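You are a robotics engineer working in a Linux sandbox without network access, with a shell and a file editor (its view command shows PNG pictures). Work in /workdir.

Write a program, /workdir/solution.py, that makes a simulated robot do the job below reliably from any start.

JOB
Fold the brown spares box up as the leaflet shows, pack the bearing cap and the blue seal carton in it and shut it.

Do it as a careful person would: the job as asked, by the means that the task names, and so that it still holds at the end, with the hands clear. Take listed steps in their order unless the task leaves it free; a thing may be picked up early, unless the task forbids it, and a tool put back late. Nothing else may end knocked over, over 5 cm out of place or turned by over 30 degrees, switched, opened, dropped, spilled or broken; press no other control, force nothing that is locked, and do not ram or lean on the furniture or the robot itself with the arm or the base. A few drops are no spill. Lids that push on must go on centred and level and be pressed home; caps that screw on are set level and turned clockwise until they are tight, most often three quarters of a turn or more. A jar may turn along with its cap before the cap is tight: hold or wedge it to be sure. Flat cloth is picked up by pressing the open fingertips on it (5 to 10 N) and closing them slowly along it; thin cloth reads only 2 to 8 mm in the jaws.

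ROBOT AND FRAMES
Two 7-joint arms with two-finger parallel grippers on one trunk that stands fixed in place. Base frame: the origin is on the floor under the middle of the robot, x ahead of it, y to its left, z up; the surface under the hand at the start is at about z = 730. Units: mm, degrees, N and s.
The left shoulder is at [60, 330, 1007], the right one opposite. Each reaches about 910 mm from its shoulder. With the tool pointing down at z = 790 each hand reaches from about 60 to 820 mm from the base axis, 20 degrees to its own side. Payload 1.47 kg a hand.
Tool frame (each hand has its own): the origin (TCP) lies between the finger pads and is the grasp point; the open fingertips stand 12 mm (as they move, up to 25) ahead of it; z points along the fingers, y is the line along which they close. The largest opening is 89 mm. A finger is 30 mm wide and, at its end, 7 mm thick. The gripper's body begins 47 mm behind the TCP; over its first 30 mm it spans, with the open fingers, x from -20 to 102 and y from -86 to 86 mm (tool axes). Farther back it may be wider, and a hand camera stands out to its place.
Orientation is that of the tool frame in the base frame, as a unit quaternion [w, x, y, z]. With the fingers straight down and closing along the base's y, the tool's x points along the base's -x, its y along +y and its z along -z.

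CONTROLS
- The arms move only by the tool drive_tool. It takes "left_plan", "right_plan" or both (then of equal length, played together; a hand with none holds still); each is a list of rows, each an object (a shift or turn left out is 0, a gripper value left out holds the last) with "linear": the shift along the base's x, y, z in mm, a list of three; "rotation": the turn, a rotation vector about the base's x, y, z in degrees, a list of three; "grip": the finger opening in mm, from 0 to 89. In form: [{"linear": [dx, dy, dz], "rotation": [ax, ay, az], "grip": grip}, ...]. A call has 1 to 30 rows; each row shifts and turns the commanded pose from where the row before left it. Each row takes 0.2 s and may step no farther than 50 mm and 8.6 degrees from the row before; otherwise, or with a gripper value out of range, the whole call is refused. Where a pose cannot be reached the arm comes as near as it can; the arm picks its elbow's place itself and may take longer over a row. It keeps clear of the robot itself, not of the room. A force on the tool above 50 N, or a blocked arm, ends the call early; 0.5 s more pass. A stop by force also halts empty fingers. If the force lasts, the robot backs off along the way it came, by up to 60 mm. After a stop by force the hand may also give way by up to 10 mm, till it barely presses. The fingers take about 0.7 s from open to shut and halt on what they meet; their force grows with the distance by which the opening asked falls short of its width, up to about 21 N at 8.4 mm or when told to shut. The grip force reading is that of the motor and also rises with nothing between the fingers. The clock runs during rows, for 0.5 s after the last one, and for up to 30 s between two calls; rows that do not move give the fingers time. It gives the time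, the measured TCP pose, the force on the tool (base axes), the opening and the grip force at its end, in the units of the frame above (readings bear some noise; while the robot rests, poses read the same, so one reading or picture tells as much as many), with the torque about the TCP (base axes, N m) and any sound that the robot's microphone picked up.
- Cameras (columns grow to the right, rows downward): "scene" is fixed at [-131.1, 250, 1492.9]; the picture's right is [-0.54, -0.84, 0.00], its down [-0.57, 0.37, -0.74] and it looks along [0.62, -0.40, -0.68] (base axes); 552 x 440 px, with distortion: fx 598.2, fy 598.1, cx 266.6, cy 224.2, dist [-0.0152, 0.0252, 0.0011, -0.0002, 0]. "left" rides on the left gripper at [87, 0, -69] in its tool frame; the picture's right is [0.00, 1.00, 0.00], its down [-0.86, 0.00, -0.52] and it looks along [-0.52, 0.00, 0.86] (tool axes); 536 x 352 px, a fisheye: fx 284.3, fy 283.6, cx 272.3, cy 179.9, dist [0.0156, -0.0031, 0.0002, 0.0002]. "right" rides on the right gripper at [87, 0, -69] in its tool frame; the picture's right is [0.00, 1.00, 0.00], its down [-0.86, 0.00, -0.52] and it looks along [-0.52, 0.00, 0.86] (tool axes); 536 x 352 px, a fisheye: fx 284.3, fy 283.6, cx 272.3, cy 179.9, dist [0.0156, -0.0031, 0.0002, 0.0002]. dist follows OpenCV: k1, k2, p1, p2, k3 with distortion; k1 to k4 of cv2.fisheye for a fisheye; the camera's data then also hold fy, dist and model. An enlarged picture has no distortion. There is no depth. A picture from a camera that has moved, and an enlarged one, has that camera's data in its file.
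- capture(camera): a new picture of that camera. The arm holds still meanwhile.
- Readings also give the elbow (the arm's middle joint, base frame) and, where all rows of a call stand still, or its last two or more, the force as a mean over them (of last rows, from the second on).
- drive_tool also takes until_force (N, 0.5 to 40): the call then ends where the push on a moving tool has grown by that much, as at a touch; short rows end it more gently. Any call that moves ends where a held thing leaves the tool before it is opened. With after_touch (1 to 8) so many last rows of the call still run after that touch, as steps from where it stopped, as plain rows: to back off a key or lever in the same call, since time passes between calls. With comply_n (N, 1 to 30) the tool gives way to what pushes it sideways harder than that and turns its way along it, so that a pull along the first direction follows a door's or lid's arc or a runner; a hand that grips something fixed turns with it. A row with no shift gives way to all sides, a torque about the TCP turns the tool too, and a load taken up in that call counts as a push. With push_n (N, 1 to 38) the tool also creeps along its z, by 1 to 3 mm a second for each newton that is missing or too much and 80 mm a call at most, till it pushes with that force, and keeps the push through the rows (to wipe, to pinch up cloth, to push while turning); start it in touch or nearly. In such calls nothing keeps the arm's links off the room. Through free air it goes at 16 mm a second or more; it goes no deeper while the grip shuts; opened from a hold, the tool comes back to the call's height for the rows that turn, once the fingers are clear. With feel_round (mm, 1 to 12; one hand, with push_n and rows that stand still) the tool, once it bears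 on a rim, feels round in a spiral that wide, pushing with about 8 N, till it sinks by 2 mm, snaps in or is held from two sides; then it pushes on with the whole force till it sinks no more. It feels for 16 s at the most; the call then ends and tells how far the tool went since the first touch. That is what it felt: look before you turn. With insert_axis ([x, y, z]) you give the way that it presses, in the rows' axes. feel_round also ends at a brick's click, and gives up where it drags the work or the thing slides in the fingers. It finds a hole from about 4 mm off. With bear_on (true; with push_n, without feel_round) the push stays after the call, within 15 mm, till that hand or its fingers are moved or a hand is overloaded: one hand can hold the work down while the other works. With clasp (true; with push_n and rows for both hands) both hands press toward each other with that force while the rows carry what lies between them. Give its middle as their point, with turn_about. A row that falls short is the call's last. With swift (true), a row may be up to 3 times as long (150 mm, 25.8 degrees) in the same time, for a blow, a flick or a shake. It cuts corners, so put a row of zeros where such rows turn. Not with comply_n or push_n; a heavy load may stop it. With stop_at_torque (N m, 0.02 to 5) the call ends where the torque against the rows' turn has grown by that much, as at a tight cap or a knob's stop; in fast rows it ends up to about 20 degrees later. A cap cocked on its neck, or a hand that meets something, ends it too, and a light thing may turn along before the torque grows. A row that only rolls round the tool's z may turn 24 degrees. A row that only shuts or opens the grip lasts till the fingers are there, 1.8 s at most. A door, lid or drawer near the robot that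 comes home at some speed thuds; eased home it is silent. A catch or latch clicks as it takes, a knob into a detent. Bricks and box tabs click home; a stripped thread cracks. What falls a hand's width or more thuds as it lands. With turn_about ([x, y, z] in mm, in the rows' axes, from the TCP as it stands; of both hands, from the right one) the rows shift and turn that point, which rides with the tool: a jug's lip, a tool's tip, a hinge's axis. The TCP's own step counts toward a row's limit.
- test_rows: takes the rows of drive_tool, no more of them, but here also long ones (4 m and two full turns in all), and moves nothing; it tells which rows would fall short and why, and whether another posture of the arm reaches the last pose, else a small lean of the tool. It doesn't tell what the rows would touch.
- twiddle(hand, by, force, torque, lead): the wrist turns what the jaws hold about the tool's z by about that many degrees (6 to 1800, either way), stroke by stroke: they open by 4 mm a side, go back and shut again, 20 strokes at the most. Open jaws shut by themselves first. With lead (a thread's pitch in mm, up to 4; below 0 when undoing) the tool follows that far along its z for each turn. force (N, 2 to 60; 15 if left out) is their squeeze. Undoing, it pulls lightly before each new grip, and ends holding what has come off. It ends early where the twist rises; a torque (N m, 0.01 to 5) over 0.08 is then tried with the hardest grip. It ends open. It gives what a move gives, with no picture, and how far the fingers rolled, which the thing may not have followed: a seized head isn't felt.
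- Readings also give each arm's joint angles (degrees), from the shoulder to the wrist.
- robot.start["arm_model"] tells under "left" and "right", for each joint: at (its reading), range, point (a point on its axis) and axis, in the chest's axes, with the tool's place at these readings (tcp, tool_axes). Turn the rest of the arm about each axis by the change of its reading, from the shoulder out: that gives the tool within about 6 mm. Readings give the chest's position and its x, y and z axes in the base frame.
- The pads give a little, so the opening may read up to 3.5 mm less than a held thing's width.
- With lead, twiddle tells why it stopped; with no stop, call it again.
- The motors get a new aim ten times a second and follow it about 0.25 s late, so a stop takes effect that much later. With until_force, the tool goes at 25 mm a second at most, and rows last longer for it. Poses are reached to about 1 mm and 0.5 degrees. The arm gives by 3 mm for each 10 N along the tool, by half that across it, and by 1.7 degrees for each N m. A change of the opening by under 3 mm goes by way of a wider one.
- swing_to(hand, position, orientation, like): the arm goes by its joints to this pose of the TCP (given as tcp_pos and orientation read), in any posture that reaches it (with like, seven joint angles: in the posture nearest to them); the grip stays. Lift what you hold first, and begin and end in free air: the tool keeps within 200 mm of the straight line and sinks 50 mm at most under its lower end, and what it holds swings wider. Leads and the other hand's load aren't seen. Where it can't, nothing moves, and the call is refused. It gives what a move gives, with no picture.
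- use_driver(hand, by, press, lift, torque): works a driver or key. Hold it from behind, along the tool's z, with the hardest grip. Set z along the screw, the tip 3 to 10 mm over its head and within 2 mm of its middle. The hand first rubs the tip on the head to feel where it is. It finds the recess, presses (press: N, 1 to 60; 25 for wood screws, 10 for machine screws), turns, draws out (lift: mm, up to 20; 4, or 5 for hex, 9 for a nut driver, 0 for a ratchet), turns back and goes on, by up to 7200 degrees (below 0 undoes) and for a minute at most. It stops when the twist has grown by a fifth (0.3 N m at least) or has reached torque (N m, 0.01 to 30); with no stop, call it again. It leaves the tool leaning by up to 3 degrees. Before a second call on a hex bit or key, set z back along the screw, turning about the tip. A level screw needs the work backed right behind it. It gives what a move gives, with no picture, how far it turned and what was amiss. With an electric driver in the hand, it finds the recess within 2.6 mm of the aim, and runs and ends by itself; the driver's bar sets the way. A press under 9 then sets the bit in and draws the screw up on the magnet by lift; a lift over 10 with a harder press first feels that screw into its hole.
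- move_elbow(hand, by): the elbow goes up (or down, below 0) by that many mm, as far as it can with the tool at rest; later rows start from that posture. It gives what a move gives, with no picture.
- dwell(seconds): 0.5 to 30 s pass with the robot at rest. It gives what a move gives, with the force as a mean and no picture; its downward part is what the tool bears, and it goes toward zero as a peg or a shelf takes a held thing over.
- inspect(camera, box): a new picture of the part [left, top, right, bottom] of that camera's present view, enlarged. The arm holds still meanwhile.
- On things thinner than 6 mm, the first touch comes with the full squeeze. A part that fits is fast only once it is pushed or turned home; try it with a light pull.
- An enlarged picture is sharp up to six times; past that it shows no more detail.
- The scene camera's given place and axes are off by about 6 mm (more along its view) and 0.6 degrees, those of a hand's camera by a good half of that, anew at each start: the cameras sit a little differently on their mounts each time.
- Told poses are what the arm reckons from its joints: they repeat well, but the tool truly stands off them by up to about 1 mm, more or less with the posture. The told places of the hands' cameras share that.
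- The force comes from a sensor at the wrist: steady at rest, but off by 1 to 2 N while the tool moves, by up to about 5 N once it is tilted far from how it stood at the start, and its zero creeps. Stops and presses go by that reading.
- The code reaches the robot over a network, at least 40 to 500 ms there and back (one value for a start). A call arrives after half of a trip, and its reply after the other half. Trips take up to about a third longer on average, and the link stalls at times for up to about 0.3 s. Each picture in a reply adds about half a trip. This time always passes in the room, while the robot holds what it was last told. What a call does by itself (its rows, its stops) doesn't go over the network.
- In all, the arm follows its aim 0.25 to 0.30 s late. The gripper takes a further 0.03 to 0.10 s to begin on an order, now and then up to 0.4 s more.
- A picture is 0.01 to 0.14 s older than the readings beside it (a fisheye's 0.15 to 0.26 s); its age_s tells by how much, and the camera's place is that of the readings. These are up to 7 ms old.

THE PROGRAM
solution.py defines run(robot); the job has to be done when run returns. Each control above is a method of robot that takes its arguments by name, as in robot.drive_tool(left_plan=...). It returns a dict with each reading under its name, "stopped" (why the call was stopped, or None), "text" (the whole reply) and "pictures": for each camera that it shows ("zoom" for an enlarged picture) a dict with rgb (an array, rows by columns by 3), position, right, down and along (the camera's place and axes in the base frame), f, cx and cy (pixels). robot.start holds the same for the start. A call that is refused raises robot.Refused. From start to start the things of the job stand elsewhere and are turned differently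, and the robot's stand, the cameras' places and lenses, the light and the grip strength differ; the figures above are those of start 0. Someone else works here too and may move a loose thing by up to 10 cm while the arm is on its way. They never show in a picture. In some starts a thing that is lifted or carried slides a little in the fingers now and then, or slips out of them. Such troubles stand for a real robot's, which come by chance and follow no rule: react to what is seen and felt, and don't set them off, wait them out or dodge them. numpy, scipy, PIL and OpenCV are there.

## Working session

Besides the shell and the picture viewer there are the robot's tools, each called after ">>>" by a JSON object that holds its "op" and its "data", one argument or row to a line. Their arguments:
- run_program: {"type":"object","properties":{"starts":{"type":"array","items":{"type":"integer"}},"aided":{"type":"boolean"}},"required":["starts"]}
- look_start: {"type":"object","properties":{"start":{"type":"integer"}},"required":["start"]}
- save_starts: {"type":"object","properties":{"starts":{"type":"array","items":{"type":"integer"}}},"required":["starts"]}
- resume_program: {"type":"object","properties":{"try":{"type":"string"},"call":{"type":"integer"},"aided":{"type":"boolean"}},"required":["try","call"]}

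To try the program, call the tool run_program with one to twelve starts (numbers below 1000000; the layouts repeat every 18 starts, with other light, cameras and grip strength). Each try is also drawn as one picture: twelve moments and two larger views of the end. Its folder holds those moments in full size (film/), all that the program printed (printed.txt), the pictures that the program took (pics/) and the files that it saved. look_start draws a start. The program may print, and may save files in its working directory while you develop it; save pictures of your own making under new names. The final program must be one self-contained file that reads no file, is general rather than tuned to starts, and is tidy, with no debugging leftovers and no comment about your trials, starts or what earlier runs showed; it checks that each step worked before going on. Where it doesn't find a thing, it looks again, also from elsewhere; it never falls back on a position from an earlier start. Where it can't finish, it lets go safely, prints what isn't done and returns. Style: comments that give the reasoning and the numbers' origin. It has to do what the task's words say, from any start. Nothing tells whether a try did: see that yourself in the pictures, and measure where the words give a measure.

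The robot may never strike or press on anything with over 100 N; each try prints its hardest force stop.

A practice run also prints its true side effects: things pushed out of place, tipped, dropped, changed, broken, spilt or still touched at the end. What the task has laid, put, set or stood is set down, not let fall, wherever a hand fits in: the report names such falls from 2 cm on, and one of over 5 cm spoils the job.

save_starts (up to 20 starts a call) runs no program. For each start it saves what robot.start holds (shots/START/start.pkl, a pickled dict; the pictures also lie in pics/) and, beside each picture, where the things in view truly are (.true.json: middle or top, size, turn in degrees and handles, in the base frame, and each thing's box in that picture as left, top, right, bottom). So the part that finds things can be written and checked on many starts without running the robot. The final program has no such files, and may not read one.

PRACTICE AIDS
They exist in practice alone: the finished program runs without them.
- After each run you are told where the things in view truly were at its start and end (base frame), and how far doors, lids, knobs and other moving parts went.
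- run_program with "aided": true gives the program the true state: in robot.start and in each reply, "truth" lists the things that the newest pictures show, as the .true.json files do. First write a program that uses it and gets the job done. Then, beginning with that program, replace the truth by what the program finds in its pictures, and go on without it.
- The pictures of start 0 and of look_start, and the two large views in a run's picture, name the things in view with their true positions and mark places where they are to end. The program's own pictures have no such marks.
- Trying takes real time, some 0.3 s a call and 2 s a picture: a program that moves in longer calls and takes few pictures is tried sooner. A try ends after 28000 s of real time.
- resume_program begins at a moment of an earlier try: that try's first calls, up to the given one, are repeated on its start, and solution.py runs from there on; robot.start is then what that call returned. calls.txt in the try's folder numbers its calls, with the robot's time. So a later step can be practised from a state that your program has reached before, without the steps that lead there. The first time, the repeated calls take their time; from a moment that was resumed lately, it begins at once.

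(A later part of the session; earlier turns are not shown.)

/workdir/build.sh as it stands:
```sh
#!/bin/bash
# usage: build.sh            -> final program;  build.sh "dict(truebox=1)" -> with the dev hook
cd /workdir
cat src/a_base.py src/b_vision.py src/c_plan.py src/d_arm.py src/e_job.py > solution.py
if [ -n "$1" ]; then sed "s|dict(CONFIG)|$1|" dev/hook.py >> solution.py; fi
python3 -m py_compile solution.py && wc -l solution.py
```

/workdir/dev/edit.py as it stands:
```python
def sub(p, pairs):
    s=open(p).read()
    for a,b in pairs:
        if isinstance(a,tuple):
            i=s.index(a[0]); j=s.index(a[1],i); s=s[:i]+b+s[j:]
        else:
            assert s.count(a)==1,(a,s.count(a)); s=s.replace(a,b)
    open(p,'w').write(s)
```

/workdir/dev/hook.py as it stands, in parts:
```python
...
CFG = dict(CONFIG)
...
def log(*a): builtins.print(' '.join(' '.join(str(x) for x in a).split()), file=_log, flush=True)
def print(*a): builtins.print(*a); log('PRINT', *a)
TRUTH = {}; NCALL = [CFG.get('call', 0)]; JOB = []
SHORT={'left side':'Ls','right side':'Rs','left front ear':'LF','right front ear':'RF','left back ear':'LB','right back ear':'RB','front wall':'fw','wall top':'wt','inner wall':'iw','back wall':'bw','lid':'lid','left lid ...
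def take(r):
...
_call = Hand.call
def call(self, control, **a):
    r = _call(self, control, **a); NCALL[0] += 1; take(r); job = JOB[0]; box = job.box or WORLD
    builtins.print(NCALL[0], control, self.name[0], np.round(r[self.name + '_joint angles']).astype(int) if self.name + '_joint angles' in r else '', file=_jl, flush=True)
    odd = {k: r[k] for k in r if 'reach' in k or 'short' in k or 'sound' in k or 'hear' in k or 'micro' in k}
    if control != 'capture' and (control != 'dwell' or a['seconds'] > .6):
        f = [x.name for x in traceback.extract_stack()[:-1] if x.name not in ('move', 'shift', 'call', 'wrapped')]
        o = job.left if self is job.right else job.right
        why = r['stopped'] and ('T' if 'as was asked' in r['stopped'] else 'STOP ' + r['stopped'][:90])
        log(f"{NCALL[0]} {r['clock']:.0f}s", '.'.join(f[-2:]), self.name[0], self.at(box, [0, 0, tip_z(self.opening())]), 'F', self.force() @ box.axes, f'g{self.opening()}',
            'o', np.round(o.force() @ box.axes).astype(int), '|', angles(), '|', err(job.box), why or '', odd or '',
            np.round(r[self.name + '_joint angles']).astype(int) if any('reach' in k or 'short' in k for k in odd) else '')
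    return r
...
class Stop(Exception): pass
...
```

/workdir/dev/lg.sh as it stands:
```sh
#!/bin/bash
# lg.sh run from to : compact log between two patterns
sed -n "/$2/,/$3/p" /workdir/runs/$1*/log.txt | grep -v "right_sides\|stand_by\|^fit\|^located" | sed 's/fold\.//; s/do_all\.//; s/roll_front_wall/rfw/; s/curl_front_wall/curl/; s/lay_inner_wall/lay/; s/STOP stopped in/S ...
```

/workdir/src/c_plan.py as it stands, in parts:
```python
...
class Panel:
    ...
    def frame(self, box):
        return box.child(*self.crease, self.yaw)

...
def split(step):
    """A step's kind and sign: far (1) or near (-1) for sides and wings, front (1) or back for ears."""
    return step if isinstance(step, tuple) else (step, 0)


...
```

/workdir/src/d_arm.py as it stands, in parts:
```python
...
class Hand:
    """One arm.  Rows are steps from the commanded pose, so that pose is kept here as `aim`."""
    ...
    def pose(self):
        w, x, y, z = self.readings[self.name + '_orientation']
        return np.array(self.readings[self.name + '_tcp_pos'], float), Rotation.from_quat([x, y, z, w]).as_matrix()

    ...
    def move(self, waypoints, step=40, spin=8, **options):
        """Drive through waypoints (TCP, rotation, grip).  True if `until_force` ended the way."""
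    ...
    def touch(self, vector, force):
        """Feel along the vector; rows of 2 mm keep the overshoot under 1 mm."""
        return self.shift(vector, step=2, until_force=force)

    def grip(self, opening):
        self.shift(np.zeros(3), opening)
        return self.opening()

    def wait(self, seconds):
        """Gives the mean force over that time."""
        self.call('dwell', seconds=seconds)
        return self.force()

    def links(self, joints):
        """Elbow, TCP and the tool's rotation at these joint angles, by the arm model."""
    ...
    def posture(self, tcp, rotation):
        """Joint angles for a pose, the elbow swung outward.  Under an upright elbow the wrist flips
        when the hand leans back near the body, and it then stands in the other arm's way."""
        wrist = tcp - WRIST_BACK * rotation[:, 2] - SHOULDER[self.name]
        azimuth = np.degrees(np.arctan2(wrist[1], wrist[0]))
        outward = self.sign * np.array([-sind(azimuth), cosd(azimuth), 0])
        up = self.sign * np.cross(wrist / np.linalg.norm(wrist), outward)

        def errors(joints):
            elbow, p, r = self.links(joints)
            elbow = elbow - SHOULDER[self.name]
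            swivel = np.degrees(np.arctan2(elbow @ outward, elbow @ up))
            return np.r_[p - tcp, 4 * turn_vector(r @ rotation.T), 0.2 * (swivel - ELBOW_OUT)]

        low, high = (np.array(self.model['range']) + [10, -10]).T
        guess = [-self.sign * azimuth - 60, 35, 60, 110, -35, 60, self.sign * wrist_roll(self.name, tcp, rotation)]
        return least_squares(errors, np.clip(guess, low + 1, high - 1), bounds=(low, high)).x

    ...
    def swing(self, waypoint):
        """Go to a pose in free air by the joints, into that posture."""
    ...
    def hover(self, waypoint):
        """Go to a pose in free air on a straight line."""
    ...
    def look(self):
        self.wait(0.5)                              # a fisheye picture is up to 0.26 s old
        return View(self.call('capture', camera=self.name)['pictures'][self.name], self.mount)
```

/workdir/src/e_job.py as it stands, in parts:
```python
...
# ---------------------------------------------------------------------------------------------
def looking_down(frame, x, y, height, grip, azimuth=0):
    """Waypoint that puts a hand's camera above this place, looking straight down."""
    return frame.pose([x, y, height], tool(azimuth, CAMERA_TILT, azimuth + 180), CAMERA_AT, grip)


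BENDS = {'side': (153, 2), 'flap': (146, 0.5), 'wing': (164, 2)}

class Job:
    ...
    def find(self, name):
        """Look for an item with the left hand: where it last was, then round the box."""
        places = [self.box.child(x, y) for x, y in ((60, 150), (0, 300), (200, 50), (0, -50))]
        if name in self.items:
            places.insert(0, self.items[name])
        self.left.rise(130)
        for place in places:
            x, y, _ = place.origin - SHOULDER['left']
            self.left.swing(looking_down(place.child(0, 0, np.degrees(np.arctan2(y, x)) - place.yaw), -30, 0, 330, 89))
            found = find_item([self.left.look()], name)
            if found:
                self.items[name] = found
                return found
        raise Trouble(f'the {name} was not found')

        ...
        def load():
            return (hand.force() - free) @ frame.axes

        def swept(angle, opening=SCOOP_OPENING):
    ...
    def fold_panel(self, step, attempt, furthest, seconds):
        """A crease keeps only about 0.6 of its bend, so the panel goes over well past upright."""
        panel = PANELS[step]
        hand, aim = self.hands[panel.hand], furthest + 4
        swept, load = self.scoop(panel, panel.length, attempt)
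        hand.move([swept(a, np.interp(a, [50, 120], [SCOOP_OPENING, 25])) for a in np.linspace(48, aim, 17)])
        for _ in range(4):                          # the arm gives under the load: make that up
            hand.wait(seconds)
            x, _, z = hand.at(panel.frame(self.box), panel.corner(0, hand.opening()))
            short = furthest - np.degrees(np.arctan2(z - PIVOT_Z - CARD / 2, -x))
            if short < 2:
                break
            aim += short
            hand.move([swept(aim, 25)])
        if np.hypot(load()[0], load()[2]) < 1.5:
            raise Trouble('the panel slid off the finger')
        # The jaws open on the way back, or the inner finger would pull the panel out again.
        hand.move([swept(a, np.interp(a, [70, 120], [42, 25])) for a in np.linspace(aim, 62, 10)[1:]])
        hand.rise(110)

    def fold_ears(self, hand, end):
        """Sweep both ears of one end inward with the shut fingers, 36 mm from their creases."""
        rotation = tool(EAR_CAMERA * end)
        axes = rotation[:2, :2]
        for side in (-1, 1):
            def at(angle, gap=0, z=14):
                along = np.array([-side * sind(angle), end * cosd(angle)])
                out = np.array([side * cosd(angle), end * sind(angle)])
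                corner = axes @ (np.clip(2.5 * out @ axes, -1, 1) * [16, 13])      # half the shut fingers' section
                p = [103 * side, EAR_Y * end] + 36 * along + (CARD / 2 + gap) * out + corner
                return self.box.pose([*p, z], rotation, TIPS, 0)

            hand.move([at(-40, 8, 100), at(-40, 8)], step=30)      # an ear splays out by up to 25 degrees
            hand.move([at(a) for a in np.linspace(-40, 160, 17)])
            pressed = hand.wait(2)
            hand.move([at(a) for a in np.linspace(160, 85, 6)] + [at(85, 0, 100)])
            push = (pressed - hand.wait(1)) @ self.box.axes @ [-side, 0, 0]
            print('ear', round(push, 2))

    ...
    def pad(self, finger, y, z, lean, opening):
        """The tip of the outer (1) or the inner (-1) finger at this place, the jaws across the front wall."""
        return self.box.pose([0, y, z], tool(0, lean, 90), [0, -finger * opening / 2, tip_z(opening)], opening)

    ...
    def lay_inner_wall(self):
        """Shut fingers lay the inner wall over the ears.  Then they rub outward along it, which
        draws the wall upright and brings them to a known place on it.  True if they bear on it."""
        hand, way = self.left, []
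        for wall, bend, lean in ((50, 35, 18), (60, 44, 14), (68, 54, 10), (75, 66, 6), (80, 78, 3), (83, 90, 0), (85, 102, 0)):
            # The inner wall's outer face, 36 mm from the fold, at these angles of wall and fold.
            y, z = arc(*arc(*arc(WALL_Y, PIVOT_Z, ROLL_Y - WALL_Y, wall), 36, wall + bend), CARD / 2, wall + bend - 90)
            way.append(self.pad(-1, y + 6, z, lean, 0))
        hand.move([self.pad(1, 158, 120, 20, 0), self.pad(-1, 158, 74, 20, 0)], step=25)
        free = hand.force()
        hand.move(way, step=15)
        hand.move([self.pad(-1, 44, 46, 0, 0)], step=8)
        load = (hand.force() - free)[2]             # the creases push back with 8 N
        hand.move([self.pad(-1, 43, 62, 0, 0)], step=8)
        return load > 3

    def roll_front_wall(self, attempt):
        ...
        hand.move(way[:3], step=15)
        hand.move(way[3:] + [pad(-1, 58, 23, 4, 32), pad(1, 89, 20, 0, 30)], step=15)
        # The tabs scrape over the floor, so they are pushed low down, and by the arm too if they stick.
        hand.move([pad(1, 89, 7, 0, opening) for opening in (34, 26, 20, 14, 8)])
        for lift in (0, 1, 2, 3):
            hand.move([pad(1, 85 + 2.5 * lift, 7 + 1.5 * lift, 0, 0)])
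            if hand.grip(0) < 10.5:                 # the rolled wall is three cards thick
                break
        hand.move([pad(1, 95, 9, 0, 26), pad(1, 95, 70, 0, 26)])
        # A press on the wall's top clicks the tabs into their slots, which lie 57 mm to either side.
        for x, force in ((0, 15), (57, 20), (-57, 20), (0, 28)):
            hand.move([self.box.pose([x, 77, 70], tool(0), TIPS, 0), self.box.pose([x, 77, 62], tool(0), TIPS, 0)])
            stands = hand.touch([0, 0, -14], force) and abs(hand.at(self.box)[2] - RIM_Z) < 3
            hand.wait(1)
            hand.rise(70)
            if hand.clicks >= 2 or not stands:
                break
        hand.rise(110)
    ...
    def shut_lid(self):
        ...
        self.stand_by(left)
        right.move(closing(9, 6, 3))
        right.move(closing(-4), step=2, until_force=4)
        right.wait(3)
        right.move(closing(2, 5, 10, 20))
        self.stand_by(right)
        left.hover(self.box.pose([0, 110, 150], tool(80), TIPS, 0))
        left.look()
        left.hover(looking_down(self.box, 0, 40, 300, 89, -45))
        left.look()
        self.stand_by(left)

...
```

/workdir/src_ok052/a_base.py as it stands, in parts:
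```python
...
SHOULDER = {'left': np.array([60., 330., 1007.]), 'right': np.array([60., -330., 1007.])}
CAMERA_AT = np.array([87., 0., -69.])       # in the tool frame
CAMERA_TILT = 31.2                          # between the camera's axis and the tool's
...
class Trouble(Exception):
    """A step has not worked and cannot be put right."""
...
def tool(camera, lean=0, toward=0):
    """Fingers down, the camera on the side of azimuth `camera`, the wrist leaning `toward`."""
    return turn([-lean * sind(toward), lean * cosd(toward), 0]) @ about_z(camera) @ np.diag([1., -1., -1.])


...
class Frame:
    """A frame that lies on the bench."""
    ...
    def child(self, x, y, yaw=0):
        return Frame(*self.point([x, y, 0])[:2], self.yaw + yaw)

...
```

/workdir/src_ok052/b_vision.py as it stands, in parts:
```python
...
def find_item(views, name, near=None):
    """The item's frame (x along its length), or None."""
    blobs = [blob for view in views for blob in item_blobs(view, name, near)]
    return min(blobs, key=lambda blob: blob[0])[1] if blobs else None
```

```bash
cd /workdir; cat > dev/t9.py <<'E'
import pickle
exec(''.join(open('/workdir/src/'+f).read() for f in ('a_base.py','b_vision.py','c_plan.py','d_arm.py')))
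np.set_printoptions(precision=0,suppress=True,linewidth=200)
st=pickle.load(open('/workdir/shots/0/start.pkl','rb'))
H={n:Hand(None,n,st) for n in ('left','right')}
if __name__=='__main__':
  import glob
  for f in sorted(glob.glob('runs/05[23]*/joints.txt')):
    prev={}
    for l in open(f):
        m=re.match(r'(\d+) (\w+) (\w) \[(.*)\]',l)
        if not m: continue
        q=np.array(m[4].split(),float); h=H['left' if m[3]=='l' else 'right']
        if m[2]=='swing_to':
            _,p,r=h.links(q); w=h.posture(p,r)
            if np.abs(w-q).max()>20 or q[1]<0: print(f[5:16],m[1],m[3],'from',prev.get(m[3]),'got',q,'want',w)
        prev[m[3]]=q
E
python3 dev/t9.py | sed 's/\.//g; s/ \+/ /g'; grep -n "swing" runs/053_start8/calls.txt | sed -n '1,12p' | cut -c1-220
```

```text
052_start0/ 23 l from [-72 8 118 118 -8 66 131] got [133 -26 -78 116 -27 72 146] want [136 -32 -78 115 -32 75 150]
052_start0/ 59 l from [ 140 11 -104 116 12 66 116] got [132 -26 -80 115 -27 72 147] want [134 -31 -80 114 -32 75 151]
052_start0/ 78 r from [-88 17 91 127 -20 55 80] got [ 73 -39 -60 154 -48 56 129] want [ 74 -40 -61 154 -49 57 130]
052_start0/ 173 l from [-37 -14 67 119 14 67 99] got [120 -27 -75 118 -27 72 132] want [123 -32 -75 118 -32 74 136]
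052_start0/ 184 r from [-79 -6 57 118 6 66 39] got [ 70 -28 -78 116 -29 72 67] want [ 72 -32 -78 116 -32 74 70]
052_start0/ 241 r from [-108 33 102 115 -34 75 70] got [ 70 -28 -79 116 -29 72 67] want [ 72 -32 -79 116 -32 74 70]
052_start0/ 286 l from [ 88 -7 -52 119 -6 65 115] got [121 -27 -76 117 -28 72 131] want [124 -32 -76 117 -33 74 134]
052_start0/ 310 l from [ 125 -27 -106 118 5 53 175] got [118 -27 -74 119 -27 71 132] want [121 -32 -75 119 -32 73 136]
052_start0/ 373 l from [120 -79 -85 116 -54 70 64] got [123 -34 -75 118 -33 75 137] want [122 -32 -75 118 -31 74 136]
052_start0/ 397 l from [125 -71 -74 122 -61 80 132] got [118 -27 -74 119 -27 72 132] want [121 -32 -75 119 -32 74 136]
052_start0/ 422 l from [115 -44 -93 124 -19 51 175] got [122 -32 -74 118 -32 74 136] want [122 -32 -74 118 -32 74 136]
052_start13 58 r from [-66 13 71 122 -16 55 85] got [ 88 -31 -68 147 -45 54 140] want [ 92 -36 -71 146 -50 58 144]
052_start13 152 l from [-32 -8 59 119 8 66 102] got [117 -27 -77 117 -28 72 130] want [119 -32 -77 117 -32 74 133]
052_start13 201 r from [-74 22 65 114 -23 58 74] got [ 67 -32 -71 146 -47 52 116] want [ 69 -36 -73 146 -51 55 119]
052_start13 221 l from [ 85 -4 -54 118 -4 65 110] got [121 -27 -80 115 -28 72 129] want [123 -31 -80 115 -32 74 132]
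052_start13 283 l from [ 66 26 -64 113 58 74 144] got [116 -27 -76 117 -27 72 129] want [119 -32 -76 117 -32 74 132]
052_start13 309 l from [ 130 -27 -116 121 9 47 175] got [116 -27 -76 117 -28 72 129] want [119 -32 -76 117 -33 74 132]
052_start16 16 r from [-106 24 110 120 -24 70 90] got [ 79 -31 -72 120 -31 74 95] want [ 80 -32 -72 120 -32 75 96]
052_start16 93 r from [-70 -18 59 123 17 67 56] got [ 77 -32 -70 121 -31 74 95] want [ 78 -33 -70 121 -32 74 96]
052_start16 164 r from [ 80 -27 -80 130 -32 59 104] got [ 87 -31 -87 137 -42 47 39] want [ 87 -33 -87 137 -45 49 41]
052_start16 196 r from [-103 20 100 130 -24 56 98] got [ 78 -34 -63 150 -44 56 148] want [ 81 -38 -66 149 -48 59 151]
052_start16 212 r from [ 138 11 -146 124 7 66 64] got [ 75 -33 -68 122 -32 74 96] want [ 75 -33 -68 122 -32 74 96]
052_start16 331 l from [-70 24 96 114 -26 71 104] got [-69 28 97 113 -30 73 106] want [112 -31 -82 113 -33 75 108]
052_start6/ 16 r from [-151 68 135 145 -41 94 102] got [ 4 -51 -32 148 -25 80 83] want [ 8 -53 -34 148 -27 81 85]
052_start6/ 68 r from [-124 40 111 122 -38 78 85] got [ 48 -30 -66 123 -29 72 77] want [ 51 -33 -67 123 -32 74 80]
052_start6/ 78 r from [ 61 -15 -62 135 -17 54 102] got [ 86 -32 -64 149 -43 57 160] want [ 91 -37 -68 148 -48 61 164]
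052_start6/ 96 r from [ 120 11 -151 124 6 66 49] got [ 48 -30 -67 123 -29 72 77] want [ 51 -33 -68 123 -32 74 79]
052_start6/ 130 r from [ 107 25 -140 132 18 68 37] got [ 40 -37 -55 131 -31 75 79] want [ 40 -37 -55 131 -31 75 79]
052_start6/ 199 r from [ 39 -31 -62 141 -32 59 87] got [ 44 -34 -69 150 -40 46 20] want [ 46 -36 -71 150 -43 48 22]
052_start6/ 235 l from [-14 -7 46 120 5 65 106] got [119 -27 -75 118 -27 71 131] want [122 -32 -75 118 -32 73 135]
052_start6/ 246 r from [-108 30 100 115 -31 73 68] got [ 72 -28 -80 115 -29 72 67] want [ 73 -31 -80 115 -32 74 69]
052_start6/ 272 r from [-105 34 100 114 -34 75 70] got [ 73 -28 -81 114 -29 72 67] want [ 74 -31 -81 114 -32 74 69]
052_start6/ 324 l from [ 121 -31 -102 124 -1 48 176] got [116 -27 -72 120 -27 71 132] want [120 -32 -73 119 -32 74 136]
053_start11 16 r from [-95 26 103 117 -26 72 71] got [ 86 -28 -77 117 -29 72 73] want [ 88 -32 -77 117 -33 74 76]
053_start11 24 l from [-106 42 141 142 -26 75 137] got [ 81 -46 -43 141 -30 78 141] want [ 80 -45 -42 141 -29 77 140]
053_start11 58 r from [-79 19 104 132 -23 56 104] got [108 -33 -63 150 -43 56 157] want [112 -38 -66 149 -48 60 160]
053_start11 75 r from [ 121 12 -128 121 10 66 43] got [ 78 -28 -71 120 -28 72 74] want [ 81 -32 -72 120 -32 74 77]
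053_start11 84 r from [ 90 -15 -66 134 -17 53 100] got [109 -32 -66 148 -44 55 149] want [113 -37 -69 147 -49 59 152]
053_start11 212 r from [-90 22 114 122 -21 69 89] got [ 96 -28 -69 122 -28 72 94] want [100 -33 -70 122 -33 74 98]
053_start11 237 r from [-80 19 100 130 -23 55 99] got [103 -32 -66 148 -44 55 150] want [107 -37 -69 147 -49 59 153]
053_start11 254 r from [ 137 16 -125 123 14 67 61] got [ 95 -29 -68 122 -28 72 95] want [ 98 -33 -69 122 -32 74 98]
053_start11 284 l from [ 17 -28 1 154 1 54 113] got [-21 -65 28 172 42 44 -28] want [-20 -63 26 171 38 43 -26]
053_start11 302 l from [-79 27 120 144 -30 54 32] got [ 13 -67 30 172 44 45 -30] want [ 15 -64 28 171 40 44 -28]
053_start11 309 l from [-45 -53 57 150 44 72 77] got [-13 -64 26 173 39 42 -27] want [-18 -64 30 171 44 45 -31]
053_start11 313 l from [-13 -64 26 173 39 42 -27] got [ 81 -33 -68 140 -36 60 -22] want [ 83 -36 -69 140 -39 62 -20]
053_start11 327 l from [ 98 -19 -68 139 -23 51 16] got [ 61 -61 -37 168 -52 44 36] want [ 64 -63 -39 168 -55 46 38]
053_start14 16 r from [-115 37 109 120 -36 76 84] got [ 60 -30 -69 121 -30 73 79] want [ 62 -33 -70 121 -33 74 81]
053_start14 60 r from [-100 14 107 132 -17 54 103] got [ 97 -31 -68 147 -43 56 161] want [101 -36 -71 146 -48 60 165]
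053_start14 75 r from [ 127 10 -150 124 6 66 50] got [ 58 -29 -68 122 -28 72 78] want [ 61 -33 -69 122 -32 74 81]
053_start14 97 r from [ 95 15 -121 122 14 67 42] got [ 64 -32 -72 120 -32 74 80] want [ 64 -32 -72 120 -32 74 80]
053_start14 214 r from [-94 18 80 123 -21 56 73] got [ 54 -36 -62 152 -47 53 120] want [-123 39 116 152 -50 55 122]
053_start14 282 l from [ -9 28 58 105 -27 61 143] got [100 -36 -73 138 -65 35 45] want [ 99 -34 -73 138 -63 33 44]
053_start14 323 l from [-64 16 100 116 -18 67 118] got [123 -27 -81 115 -28 72 126] want [125 -32 -80 115 -32 74 129]
053_start8/ 57 r from [-118 19 102 131 -23 55 92] got [ 57 -36 -57 154 -45 56 145] want [ 62 -40 -61 153 -49 60 148]
053_start8/ 164 l from [-33 -12 64 119 12 66 102] got [122 -27 -75 118 -27 72 133] want [125 -32 -75 118 -32 74 137]
053_start8/ 175 r from [-116 20 102 117 -21 69 58] got [ 69 -28 -78 116 -29 73 65] want [ 71 -32 -78 116 -32 75 68]
053_start8/ 234 r from [-108 33 100 114 -33 75 68] got [ 69 -28 -80 115 -29 72 65] want [ 70 -31 -80 115 -32 74 67]
053_start8/ 238 l from [ 84 -5 -47 119 -4 65 114] got [126 -27 -79 116 -28 72 133] want [128 -32 -79 116 -32 74 136]
1:1 4.7 s swing_to
2:2 8.2 s swing_to
23:23 55.1 s swing_to
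39:39 88.4 s swing_to
57:57 133.3 s swing_to
72:72 173.0 s swing_to
102:102 241.6 s swing_to
131:131 312.9 s swing_to
164:164 391.7 s swing_to
175:175 415.7 s swing_to
185:185 440.7 s swing_to
201:201 477.5 s swing_to
```

```bash
cd /workdir; for r in 052_start0 052_start13 052_start16 053_start14 053_start8 053_start2; do echo $r; sed -n "/===== ('make_ready', ('side'/,/===== ('make_ready', ('ears'/p" runs/$r/log.txt | grep "fold_panel.wait\|fold_panel.rise" | sed 's/ \+/ /g; s/\[ /[/g; s/fold_panel\.//; s/ o \[[^]]*\]//; s/| \[[^]]*\] *$//' | cut -d' ' -f3- | cut -c1-90 | head -11; done
```

```text
052_start0
wait r [52.1 -46. 25.2] F [2.5 -0.6 11.1] g25.5 | Ls=144 LF=-22 LB=-22 
wait r [51.6 -46.1 23.2] F [2.7 0.3 12.8] g25.8 | Ls=147 LF=-29 LB=-29 
wait r [49.4 -46.2 19.1] F [2.1 0.5 10.2] g25.5 | Ls=154 LF=-55 LB=-55 
rise r [102. -47.1 109.6] F [-0.2 -0.2 -0.5] g42.2 | 
wait r [-47.8 -45.5 22.1] F [-4.3 0.8 8.7] g25.8 | Rs=151 RF=-45 RB=-45 
rise r [-101.5 -46. 110.6] F [0.2 -0.1 -0.2] g41.0 | 
052_start13
wait r [51.9 -46.1 26.7] F [2.7 -0. 10.7] g26.0 | Ls=143 LF=-18 LB=-18 
wait r [51.6 -46.1 23.5] F [2.9 -0.3 12.7] g26.0 | Ls=147 LF=-28 LB=-28 
wait r [49.8 -46.1 20.1] F [2. -0. 11.2] g26.0 | Ls=153 LF=-50 LB=-50 
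rise r [101.4 -47. 110.8] F [-0.4 0.4 0. ] g42.0 | 
wait r [-48.4 -45.5 23.4] F [-5.4 -0.6 10.3] g26.0 | Rs=149 RF=-36 RB=-36 
rise r [-101.4 -45.7 112. ] F [0.2 0.1 0.2] g41.7 | 
052_start16
wait r [-49.8 -45.1 24. ] F [-6. -1.2 10.9] g26.4 | Rs=147 RF=-28 RB=-28 
wait r [-48.8 -45. 22.5] F [-5.6 -1.1 9.5] g26.0 | Rs=150 RF=-39 RB=-39 
rise r [-101.4 -45.1 110. ] F [-0.4 -0.1 0.4] g41.6 | 
wait r [50. -45.6 26.6] F [1.7 -1.7 11. ] g25.6 | Ls=144 LF=-20 LB=-20 
wait r [49.7 -45.4 24.1] F [2.4 -1.5 12.5] g26.0 | Ls=147 LF=-28 LB=-28 
wait r [48.4 -45.3 21. ] F [2.3 -0.9 10.3] g26.0 | Ls=152 LF=-47 LB=-47 
rise r [100.7 -45.9 111.9] F [0.4 0.4 0.2] g42.0 | 
053_start14
wait r [51.9 -44.5 26.8] F [2.2 -1.4 10.4] g26.4 | Ls=143 LF=-20 LB=-20 
wait r [50.6 -44.2 23.3] F [3.6 -1.9 12.5] g26.7 | Ls=148 LF=-34 LB=-34 
wait r [48.2 -44. 19.2] F [2.1 -1.2 9.3] g26.4 | Ls=155 LF=-59 LB=-59 
rise r [100.9 -44.8 110.6] F [-0.2 -0.5 -0.4] g41.6 | 
wait r [-49. -45.1 24.1] F [-3.5 -1.8 11.8] g26.1 | Rs=148 RF=-31 RB=-31 
rise r [-102.6 -46.1 111. ] F [0.8 -0. 1.4] g41.2 | 
053_start8
wait r [51.8 -45.4 25.6] F [2. -0.2 10.8] g25.5 | Ls=144 LF=-23 LB=-22 
wait r [50.8 -45.5 22.8] F [2.9 0. 11.9] g26.0 | Ls=149 LF=-35 LB=-35 
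rise r [101.1 -46.6 110.1] F [-0. 0.2 -0.4] g41.5 | 
wait r [-48.7 -45.9 23.8] F [-6.5 -0.3 10.4] g26.0 | Rs=148 RF=-32 RB=-32 
rise r [-101.6 -45.8 110.6] F [-0.1 0.2 -0.1] g41.2 | 
053_start2
wait r [-49.6 -46.9 23.5] F [-6.4 -0.4 9.2] g25.9 | Rs=149 RF=-35 RB=-35 
rise r [-101.3 -46.3 110.9] F [0.2 -0. 0.2] g41.3 | 
wait r [51. -44.6 26.7] F [2.5 -0.9 10.1] g25.5 | Ls=145 LF=-23 LB=-22 
wait r [49.3 -44.6 23.5] F [3. -1.1 11.5] g25.5 | Ls=149 LF=-36 LB=-36 
rise r [100.2 -44.1 111.4] F [0.1 -0.1 -0.4] g42.0 | 
```

```bash
cd /workdir
python3 - <<'E'
exec(open('dev/edit.py').read())
sub('src/d_arm.py',[
("""        guess = [""","""        low[1] = 5                  # below 0 lies the same posture with the first joint half a turn on, near its stop
        guess = ["""),
])
sub('src/e_job.py',[
(("def looking_down","BENDS ="),'''def looking_down(frame, x, y, height, grip, lean=CAMERA_TILT):
    """Waypoint that puts a hand's camera above this place; at the full lean it looks straight down."""
    return frame.pose([x, y, height], tool(0, lean, 180), CAMERA_AT, grip)


'''),
("BENDS = {'side': (153, 2), 'flap': (146, 0.5), 'wing': (164, 2)}","BENDS = {'side': (155, 7), 'flap': (145, 0.5), 'wing': (164, 2), 'drag': (4, 25)}"),
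(("            x, y, _ = place.origin - SHOULDER['left']","            found = find_item([self.left.look()], name)"),
"""            # Near the shoulder the hand stays more upright and the camera looks back from farther out.
            x, y, _ = place.origin - SHOULDER['left']
            lean = np.interp(np.hypot(x, y), [300, 550], [5, CAMERA_TILT])
            outward = Frame(place.x, place.y, np.degrees(np.arctan2(y, x)))
            self.left.swing(looking_down(outward, 330 * np.tan(np.radians(24 - lean)), 0, 330, 89, lean))
"""),
("""            hand.wait(seconds)
            x, _, z""","""            hand.wait(1)
            x, _, z"""),
("""            if short < 2:
                break
            aim += short
            hand.move([swept(aim, 25)])
""","""            if short < 2:
                break
            if short > 25:
                raise Trouble('the arm could not follow the panel')
            aim += short
            hand.move([swept(aim, 25)])
        hand.wait(seconds)
"""),
("""        hand.move([pad(1, 95, 9, 0, 26), pad(1, 95, 70, 0, 26)])
""","""        # High ears can keep the tabs above their slots, so the pinching pads rub the inner wall down.
        hand.move([pad(1, 91, 9, 0, 16), pad(1, 91, 24, 0, 16), pad(1, 86, 24, 0, BENDS['drag'][0])])
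        hand.grip(BENDS['drag'][0])
        hand.touch([0, 0, -14], BENDS['drag'][1])
        hand.move([pad(1, 95, 14, 0, 26), pad(1, 95, 70, 0, 26)])
"""),
("left.hover(looking_down(self.box, 0, 40, 300, 89, -45))","left.swing(looking_down(self.box.child(0, 40, -45), 0, 0, 300, 89))"),
])
E
python3 dev/t9.py | sed 's/\.//g; s/ \+/ /g' | awk '{print $1,$2,$3,$(NF-14),$(NF-13),$(NF-12),"->",$(NF-6),$(NF-5),$(NF-4),$(NF-3),$(NF-2),$(NF-1),$NF}' | awk 'NR%3==0' ; ./build.sh "dict(stop='flap',resume=[('053_start2',134,dict()),('052_start13',107,dict())])"
```

```text
052_start0/ 78 r 73 -39 -60 -> [-106 40 119 154 -49 57 130]
052_start0/ 241 r 70 -28 -79 -> [-108 32 101 116 -32 74 70]
052_start0/ 373 l [123 -34 -75 -> [-58 32 105 118 -31 74 136]
052_start13 58 r 88 -31 -68 -> [-88 36 109 146 -50 58 144]
052_start13 221 l [121 -27 -80 -> [-57 31 100 115 -32 74 132]
052_start16 16 r 79 -31 -72 -> [-100 32 108 120 -32 75 96]
052_start16 196 r 78 -34 -63 -> [-99 38 114 149 -48 59 151]
052_start6/ 68 r 48 -30 -66 -> [-129 33 113 123 -32 74 80]
052_start6/ 130 r 40 -37 -55 -> [-140 37 125 131 -31 75 79]
052_start6/ 246 r 72 -28 -80 -> [-107 31 100 115 -32 74 69]
053_start11 16 r 86 -28 -77 -> [-92 32 103 117 -33 74 76]
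053_start11 75 r 78 -28 -71 -> [-99 32 108 120 -32 74 77]
053_start11 237 r [103 -32 -66 -> [-73 37 111 147 -49 59 153]
053_start11 302 l 13 -67 30 -> [-108 71 145 171 -53 51 36]
053_start11 327 l 61 -61 -37 -> [-116 63 141 168 -55 46 38]
053_start14 75 r 58 -29 -68 -> [-119 33 111 122 -32 74 81]
053_start14 282 l [100 -36 -73 -> [-81 34 108 138 -63 33 44]
053_start8/ 164 l [122 -27 -75 -> [-55 32 105 118 -32 74 137]
053_start8/ 238 l [126 -27 -79 -> [-52 32 101 116 -32 74 136]
1525 solution.py
```

>>> {"op": "resume_program", "data": {
  "try": "053_start2",
  "call": 134,
  "aided": true
}}

```text
start 2: the program ran to its end; ended at 679 s after 261 calls; force stops 0; side effects: none; picture: runs/054_start2/film.png
truly, at the start (base frame, mm): brown spares box middle [635.0, -262.0, 731.0], turned -174.0 degrees; bearing cap middle [608.0, -2.0, 742.0], turned 86.0 degrees; brown spares box inside top [635.0, -264.0, 733.0], turned -174.0 degrees; blue seal carton middle [569.0, 83.0, 741.0], turned -101.0 degrees; brown spares box right side middle [509.0, -275.0, 731.0], turned to 0.0 degrees (shut 90.0, open 0.0); brown spares box right back ear middle [520.0, -386.0, 731.0], turned to 0.0 degrees (shut 90.0, open 0.0); brown spares box right front ear middle [498.0, -163.0, 731.0], turned to -0.0 degrees (shut 90.0, open 0.0); brown spares box right lid wing middle [540.0, -495.0, 731.0], turned to 0.0 degrees (shut 90.0, open 0.0); brown spares box back wall middle [646.0, -374.0, 731.0], turned to -0.0 degrees (shut 90.0, open 0.0); brown spares box front wall middle [624.0, -151.0, 731.0], turned to -0.0 degrees (shut 90.0, open 0.0); gauge caddy middle [590.0, 345.0, 748.0], turned -90.0 degrees; brown spares box wall top middle [622.0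, -122.0, 731.0], turned to -0.0 degrees (shut 90.0, open 0.0); brown spares box lid middle [656.0, -481.0, 731.0], turned to 0.0 degrees (shut 90.0, open 0.0); brown spares box inner wall middle [619.0, -94.0, 731.0], turned to -0.0 degrees (shut 90.0, open 0.0)
truly, at the end (base frame, mm): brown spares box middle [517.0, -193.0, 732.0], turned -150.0 degrees; bearing cap middle [608.0, -2.0, 742.0], turned 86.0 degrees; brown spares box inside top [518.0, -195.0, 733.0], turned -150.0 degrees; blue seal carton middle [569.0, 83.0, 741.0], turned -101.0 degrees; brown spares box inner wall middle [450.0, -77.0, 777.0], turned to 60.3 degrees (shut 90.0, open 0.0); brown spares box right back ear middle [493.0, -305.0, 761.0], turned to 86.1 degrees (shut 90.0, open 0.0); brown spares box left back ear middle [624.0, -229.0, 759.0], turned to 86.5 degrees (shut 90.0, open 0.0); brown spares box left front ear middle [538.0, -83.0, 759.0], turned to 86.7 degrees (shut 90.0, open 0.0); brown spares box right front ear middle [408.0, -156.0, 761.0], turned to 82.9 degrees (shut 90.0, open 0.0); brown spares box front wall middle [461.0, -97.0, 740.0], turned to 18.4 degrees (shut 90.0, open 0.0); brown spares box back wall middle [573.0, -290.0, 732.0], turned to -0.0 degrees (shut 90.0, open 0.0); brown spares box left side middle [606.0, -142.0, 757.0], turned to 86.3 degrees (shut 90.0, open 0.0); brown spares box wall top middle [448.0, -74.0, 750.0], turned to 25.4 degrees (shut 90.0, open 0.0); brown spares box right side middle [426.0, -246.0, 757.0], turned to 82.3 degrees (shut 90.0, open 0.0); brown spares box lid middle [627.0, -383.0, 731.0], turned to 0.0 degrees (shut 90.0, open 0.0); brown spares box right lid wing middle [527.0, -444.0, 732.0], turned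 to 0.1 degrees (shut 90.0, open 0.0)
truly, parts that move: brown spares box right side turns from 90 (shut) to 0 (open) degrees: 0 at the start, 0 to 148.6 on the way, 82.3 at the end; brown spares box right back ear turns from 90 (shut) to 0 (open) degrees: 0 at the start, -35 to 154.4 on the way, 86.1 at the end; brown spares box right front ear turns from 90 (shut) to 0 (open) degrees: -0 at the start, -35.1 to 150.8 on the way, 82.9 at the end; brown spares box right lid wing turns from 90 (shut) to 0 (open) degrees: 0 at the start, 0 to 0.2 on the way, 0.1 at the end; brown spares box back wall turns from 90 (shut) to 0 (open) degrees: -0 at the start, -0.3 to 1.6 on the way, -0 at the end; brown spares box front wall turns from 90 (shut) to 0 (open) degrees: -0 at the start, -0 to 91.5 on the way, 18.4 at the end; brown spares box wall top turns from 90 (shut) to 0 (open) degrees: -0 at the start, -0 to 59.4 on the way, 25.4 at the end; brown spares box lid turns from 90 (shut) to 0 (open) degrees: 0 at the start, -0.2 to 0.2 on the way, 0 at the end
Trying again: the front wall is not locked
Trying again: the box does not stay where it is seen
Trying again: the inner wall is not under the fingers
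Trying again: the panel is in the way of the fingers
Trying again: the panel did not come up
Not finished: the inner wall is not under the fingers.  Folded: [('side', -1), ('side', 1), ('ears', -1), ('ears', 1)]; packed: []; the lid is not shut.
```

```bash
cd /workdir; dev/lg.sh 054_start2 "rfw.curl\|roll_front_wall.curl" "PRINT Trying again: the front" 150 | head -32
```

```text
173 319s rfw.curl l [0.3 64.8 91.7] F [0.1 1.7 0.7] g34.3 o [0 -1 29] | LF=89 RF=89 fw=88 wt=7 iw=6 | [-1.2 1.6 0. ]
174 321s rfw.curl l [0.1 37.3 73.6] F [-1. 8. 10.8] g30.1 o [0 -3 28] | LF=106 RF=97 fw=91 wt=45 iw=13 | [-1.2 1.6 0. ]
175 324s rfw.curl l [0. 123.7 128.8] F [-0. -0.1 -0.6] g59.8 o [0 -1 29] | LF=87 RF=84 fw=46 wt=19 iw=1 | [-1.2 1.6 0. ]
176 326s rfw.lay l [0.1 158.6 72.6] F [-0. -0.1 -0.1] g0.0 o [0 -1 29] | | [-1.2 1.6 0. ]
177 329s rfw.lay l [0.9 61. 57.4] F [-0.5 7.4 15. ] g0.0 o [0 -1 29] | Ls=85 Rs=81 LF=108 RF=98 fw=92 wt=44 iw=46 | [-1.2 1.6 0. ]
178 330s rfw.lay l [1.4 43. 52. ] F [0.4 3.3 9.5] g0.0 o [0 -1 29] | Rs=82 LF=104 RF=97 fw=91 wt=40 iw=59 | [-1.2 1.6 0. ]
179 331s rfw.lay l [0.3 43.4 62.2] F [0.5 0.4 1.4] g0.0 o [0 -1 29] | LF=92 RF=94 fw=90 wt=39 iw=45 | [-1.2 1.6 0. ]
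180 335s rfw l [1.5 66.8 50.8] F [0.4 -0. 1.3] g52.5 o [0 -1 29] | LF=89 RF=89 fw=85 wt=42 iw=49 | [-1.2 1.6 0. ]
181 336s rfw l [1.3 66.7 34.2] F [0.8 -1.2 3.6] g47.9 o [0 -1 29] | Rs=83 RF=90 fw=88 wt=44 iw=71 | [-1.2 1.6 0. ]
182 338s rfw l [1. 71. 28.3] F [0.5 1.2 12. ] g32.5 o [0 -1 29] | Rs=84 LF=90 fw=89 wt=38 iw=100 | [-1.2 1.6 0. ]
183 340s rfw l [-1. 83. 2.7] F [0.3 -10.3 -0.7] g21.7 o [1 7 27] | Ls=87 Rs=87 fw=90 wt=47 iw=116 | [-0.8 -5.6 -0.2]
184 341s rfw l [-0. 87.6 2.8] F [-2.5 2.2 -0.3] g10.1 o [1 6 27] | fw=91 wt=55 iw=123 | [-1.2 -4.2 0.1]
185 342s rfw.grip l [0.1 87.6 2.9] F [-2.2 2.7 -0.5] g9.1 o [1 5 27] | Ls=88 Rs=88 fw=90 wt=58 iw=121 | [-1.4 -4.2 0.2]
186 343s rfw l [1.3 86.1 18.7] F [-0.7 1.8 -10.2] g9.4 o [-1 5 30] | fw=91 wt=56 iw=123 bw=2 | [-1.4 -3.5 0.2]
187 344s rfw.grip l [1.3 86. 19.1] F [-0.1 2.6 -10.2] g9.4 o [0 4 30] | fw=90 wt=58 iw=121 | [-1.7 -3.4 0.3]
188 346s rfw.touch l [1.5 84.1 14.7] F [-1.2 11.3 5. ] g9.1 o [1 2 26] | wt=59 iw=120 bw=0 | [-1.6 -0.9 0.3]
189 347s rfw l [1.1 82.7 69.1] F [-0.2 0. -0.6] g26.2 o [1 2 26] | Ls=86 Rs=82 LF=87 RF=85 fw=52 wt=31 iw=70 | [-1.5 -0.6 0.3]
190 348s rfw l [1.6 77.1 62. ] F [0.2 -0.4 0.7] g0.0 o [-1 1 29] | fw=50 wt=34 iw=79 | [-1.5 -0.6 0.3]
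191 350s rfw.touch l [1.4 74.8 53.7] F [0.3 1.9 9. ] g0.0 o [0 1 29] | Ls=90 Rs=90 LF=88 RF=90 fw=51 iw=88 | [-1.5 -0.6 0.3]
192 352s rfw.wait l [1.3 74.5 53.7] F [0.3 1.4 8.9] g0.0 o [0 1 29] | LF=90 RF=92 | [-1.5 -0.6 0.3]
193 352s rfw.rise l [1. 77.1 63.5] F [-0.4 0.2 0.1] g0.0 o [0 1 28] | Ls=86 Rs=83 LF=87 RF=85 fw=50 wt=33 iw=78 | [-1.5 -0.6 0.3]
194 354s rfw.rise l [1.4 77.3 110.1] F [-0.1 -0. -0.7] g0.0 o [0 1 29] | Rs=82 RF=84 wt=31 iw=70 | [-1.5 -0.6 0.3]
PRINT Trying again: the front wall is not locked
386 663s rfw.curl l [0.4 64.7 92.7] F [0.4 -0.2 -0.4] g33.6 o [1 2 28] | | [-1.6 -3.4 -0. ]
387 665s rfw.curl l [0.2 38.6 66.4] F [0.1 0. -0.3] g29.7 o [1 1 28] | | [-1.6 -3.4 -0. ]
388 668s rfw.curl l [0.7 124. 130.8] F [0.3 -0.2 -0.7] g60.9 o [1 1 28] | | [-1.6 -3.4 -0. ]
389 670s rfw.lay l [0.6 157.4 75. ] F [0.3 -0.3 -0.7] g0.0 o [1 1 28] | | [-1.6 -3.4 -0. ]
390 673s rfw.lay l [0.6 61. 51. ] F [0.1 -0.2 -0.4] g0.0 o [1 1 28] | | [-1.6 -3.4 -0. ]
391 674s rfw.lay l [1.1 43.1 47.1] F [0.3 -0.2 -0.4] g0.0 o [1 1 28] | | [-1.6 -3.4 -0. ]
392 675s rfw.lay l [1.3 42.8 63. ] F [0.2 0.1 -0.6] g0.0 o [1 1 28] | | [-1.6 -3.3 -0. ]
PRINT Not finished: the inner wall is not under the fingers. Folded: [('side', -1), ('side', 1), ('ears', -1), ('ears', 1)]; packed: []; the lid is no
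393 676s get_clear.rise l [0.9 43.1 129.7] F [0.3 -0.1 -0.9] g0.0 o [1 1 28] | | [-1.6 -3.3 -0. ]
```

```bash
cd /workdir
python3 - <<'E'
exec(open('dev/edit.py').read())
sub('src/e_job.py',[
(", 'drag': (4, 25)}",", 'press': (70, 53)}"),
(("        # High ears can keep","        # A press on the wall's top"),"        hand.move([pad(1, 95, 9, 0, 26), pad(1, 95, 70, 0, 26)])\n"),
(", (80, 78, 3), (83, 90, 0), (85, 102, 0)):",", (80, 78, 3)):"),
("""        hand.move(way, step=15)
        hand.move([self.pad(-1, 44, 46, 0, 0)], step=8)
""","""        hand.move(way, step=15)
        hand.move([self.pad(-1, *BENDS['press'], 0, 0)], step=4)
        hand.wait(1)
        hand.move([self.pad(-1, 44, 46, 0, 0)], step=8)
"""),
])
sub('dev/hook.py',[
("def print(*a): builtins.print(*a); log('PRINT', *a)","def print(*a):\n    builtins.print(*a); log('PRINT', *a)\n    if CFG.get('once') and str(a[0]).startswith('Trying'): raise Stop()"),
("    r = _call(self, control, **a); NCALL","    try: r = _call(self, control, **a)\n    except self.robot.Refused as e: log('REFUSED', control, str(e)[:200]); raise\n    NCALL"),
])
E
./build.sh "dict(once=1,stop='flap',resume=[('053_start2',134,dict()),('052_start13',107,dict())])"
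```

```text
1527 solution.py
```

>>> {"op": "resume_program", "data": {
  "try": "053_start2",
  "call": 134,
  "aided": true
}}

```text
start 2: the program ran to its end; ended at 355 s after 60 calls; force stops 0; side effects: spares box is still touched; picture: runs/055_start2/film.png
truly, at the start (base frame, mm): brown spares box middle [635.0, -262.0, 731.0], turned -174.0 degrees; bearing cap middle [608.0, -2.0, 742.0], turned 86.0 degrees; brown spares box inside top [635.0, -264.0, 733.0], turned -174.0 degrees; blue seal carton middle [569.0, 83.0, 741.0], turned -101.0 degrees; brown spares box right side middle [509.0, -275.0, 731.0], turned to 0.0 degrees (shut 90.0, open 0.0); brown spares box right back ear middle [520.0, -386.0, 731.0], turned to 0.0 degrees (shut 90.0, open 0.0); brown spares box right front ear middle [498.0, -163.0, 731.0], turned to -0.0 degrees (shut 90.0, open 0.0); brown spares box right lid wing middle [540.0, -495.0, 731.0], turned to 0.0 degrees (shut 90.0, open 0.0); brown spares box back wall middle [646.0, -374.0, 731.0], turned to -0.0 degrees (shut 90.0, open 0.0); brown spares box front wall middle [624.0, -151.0, 731.0], turned to -0.0 degrees (shut 90.0, open 0.0); gauge caddy middle [590.0, 345.0, 748.0], turned -90.0 degrees; brown spares box wall top middle [622.0, -122.0, 731.0], turned to -0.0 degrees (shut 90.0, open 0.0); brown spares box lid middle [656.0, -481.0, 731.0], turned to 0.0 degrees (shut 90.0, open 0.0); brown spares box inner wall middle [619.0, -94.0, 731.0], turned to -0.0 degrees (shut 90.0, open 0.0)
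truly, at the end (base frame, mm): brown spares box middle [535.0, -187.0, 731.0], turned -153.0 degrees; bearing cap middle [608.0, -2.0, 742.0], turned 86.0 degrees; brown spares box inside top [536.0, -188.0, 733.0], turned -153.0 degrees; blue seal carton middle [569.0, 83.0, 741.0], turned -101.0 degrees; brown spares box wall top middle [497.0, -112.0, 783.0], turned to 81.2 degrees (shut 90.0, open 0.0); brown spares box back wall middle [586.0, -287.0, 731.0], turned to 0.2 degrees (shut 90.0, open 0.0); brown spares box right back ear middle [508.0, -296.0, 758.0], turned to 86.3 degrees (shut 90.0, open 0.0); brown spares box left back ear middle [639.0, -229.0, 757.0], turned to 86.8 degrees (shut 90.0, open 0.0); brown spares box right side middle [444.0, -233.0, 757.0], turned to 88.8 degrees (shut 90.0, open 0.0); brown spares box inner wall middle [499.0, -116.0, 758.0], turned to 97.9 degrees (shut 90.0, open 0.0); brown spares box front wall middle [496.0, -109.0, 757.0], turned to 89.5 degrees (shut 90.0, open 0.0); brown spares box left side middle [626.0, -141.0, 757.0], turned to 88.8 degrees (shut 90.0, open 0.0); brown spares box right front ear middle [432.0, -146.0, 758.0], turned to 89.6 degrees (shut 90.0, open 0.0); brown spares box left front ear middle [562.0, -80.0, 758.0], turned to 89.6 degrees (shut 90.0, open 0.0); brown spares box lid middle [634.0, -382.0, 732.0], turned to -0.2 degrees (shut 90.0, open 0.0); brown spares box right lid wing middle [532.0, -438.0, 732.0], turned to 0.1 degrees (shut 90.0, open 0.0)
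truly, parts that move: brown spares box right side turns from 90 (shut) to 0 (open) degrees: 0 at the start, 0 to 90 on the way, 88.8 at the end; brown spares box right back ear turns from 90 (shut) to 0 (open) degrees: 0 at the start, 0 to 86.4 on the way, 86.3 at the end; brown spares box right front ear turns from 90 (shut) to 0 (open) degrees: -0 at the start, -0 to 98.2 on the way, 89.6 at the end; brown spares box right lid wing turns from 90 (shut) to 0 (open) degrees: 0 at the start, 0 to 0.1 on the way, 0.1 at the end; brown spares box back wall turns from 90 (shut) to 0 (open) degrees: -0 at the start, -0 to 0.2 on the way, 0.2 at the end; brown spares box front wall turns from 90 (shut) to 0 (open) degrees: -0 at the start, -0 to 91.3 on the way, 89.5 at the end; brown spares box wall top turns from 90 (shut) to 0 (open) degrees: -0 at the start, -0 to 97.1 on the way, 81.2 at the end; brown spares box lid turns from 90 (shut) to 0 (open) degrees: 0 at the start, -0.2 to 0 on the way, -0.2 at the end
```

```bash
cd /workdir; dev/lg.sh 055_start2 "rfw.curl\|roll_front_wall.curl" "END" 150 | head -32
```

```text
174 320s rfw.curl l [1.1 65.7 92.1] F [0.9 1.9 -0.4] g34.3 o [0 -1 29] | LF=89 RF=89 fw=86 wt=7 iw=6 | [-1.4 2.2 0. ]
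175 322s rfw.curl l [0.4 38.3 73.8] F [-0.7 6.1 11.5] g30.1 o [0 -3 28] | LF=100 RF=96 fw=91 wt=44 iw=13 | [-1.4 2.2 0. ]
176 325s rfw.curl l [0.8 125. 129.6] F [-0.1 -0.2 -0.6] g59.8 o [0 -1 29] | LF=87 RF=84 fw=46 wt=19 iw=1 | [-1.4 2.2 0. ]
177 328s rfw.lay l [1.2 158.3 73.5] F [-0. -0.2 -0.3] g0.0 o [0 -1 29] | | [-1.4 2.2 0. ]
178 330s rfw.lay l [1.7 69.3 68.5] F [-0.2 3.9 4.4] g0.0 o [0 -1 28] | Ls=85 Rs=81 LF=106 RF=97 fw=91 wt=42 iw=8 | [-1.4 2.2 0. ]
179 331s rfw.lay l [1.9 66.4 61.8] F [0.2 -1.6 10.6] g0.0 o [0 -1 29] | Rs=82 LF=94 RF=98 wt=56 iw=14 | [-1.4 2.2 0. ]
180 333s lay.wait l [1.6 66.6 61.2] F [0.3 -1.7 9.7] g0.0 o [0 -1 29] | Rs=83 fw=90 wt=59 iw=13 | [-1.4 2.1 -0. ]
181 334s rfw.lay l [2. 44.2 51.4] F [0.2 3.8 8.6] g0.0 o [0 -1 28] | Ls=86 Rs=86 LF=97 fw=91 wt=68 iw=29 | [-1.4 2.2 0. ]
182 336s rfw.lay l [1.3 43.3 62.3] F [-0.7 0.9 1.5] g0.0 o [0 -1 29] | Rs=85 LF=96 RF=96 wt=61 iw=20 | [-1.4 2.2 0. ]
183 340s rfw l [0.7 68.2 50.7] F [-0.3 0.1 1.7] g52.5 o [0 -1 29] | Rs=84 LF=89 RF=91 fw=86 wt=66 iw=21 | [-1.4 2.2 0. ]
184 341s rfw l [0.8 67. 34.5] F [-0.5 -1.5 3.1] g48.3 o [0 -1 29] | Ls=88 Rs=88 RF=89 wt=85 iw=27 | [-1.4 2.1 -0. ]
185 343s rfw l [1.4 73. 23.6] F [-0.6 -1.7 4.3] g30.4 o [0 -1 28] | Ls=90 Rs=90 LF=90 RF=90 fw=88 wt=97 iw=48 | [-1.4 2.1 -0. ]
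186 344s rfw l [1.8 79.2 11.7] F [1.2 -13.2 1.2] g16.4 o [-1 0 29] | fw=89 wt=75 iw=96 | [-1.6 1.2 0.1]
187 346s rfw l [1.6 82.5 11.5] F [0.7 -7.7 4.3] g9.1 o [0 0 29] | Rs=89 fw=90 wt=71 iw=109 | [-1.4 0.9 -0. ]
188 346s rfw.grip l [1.6 82.5 11.5] F [0.5 -7.8 4.4] g9.1 o [0 0 29] | | [-1.4 0.9 -0. ]
189 348s rfw l [1.1 83.7 69.6] F [-0.2 -0.4 -0.5] g26.2 o [0 1 28] | wt=76 iw=103 | [-1.4 0.9 -0. ]
190 349s rfw l [0.7 77.2 62.4] F [-0.1 -0. -0.3] g0.0 o [0 0 29] | | [-1.4 0.9 -0. ]
191 351s rfw.touch l [1.2 77.1 53.7] F [-0.1 2.6 8.4] g0.0 o [0 0 28] | Ls=89 LF=91 RF=91 wt=81 iw=98 | [-1.4 0.9 -0. ] {'heard': 'click, click'}
192 352s rfw.wait l [1.1 77.1 53.7] F [-0.3 2.7 8.8] g0.0 o [0 0 28] | | [-1.4 0.9 -0. ]
193 353s rfw.rise l [0.8 78.5 63.7] F [-0.1 -0.2 -0.4] g0.0 o [0 0 29] | LF=90 RF=90 | [-1.4 0.9 -0. ]
194 355s rfw.rise l [0.5 78.1 109.7] F [0. 0. -0.2] g0.0 o [0 0 29] | | [-1.3 1. 0. ]
===== ('make_ready', 'flap', -63) call 194 [533.2 -186.7 27. ] Ls=89 Rs=89 LF=90 RF=90 LB=87 RB=86 fw=90 wt=81 iw=98
END Ls=89 Rs=89 LF=90 RF=90 LB=87 RB=86 fw=90 wt=81 iw=98
```

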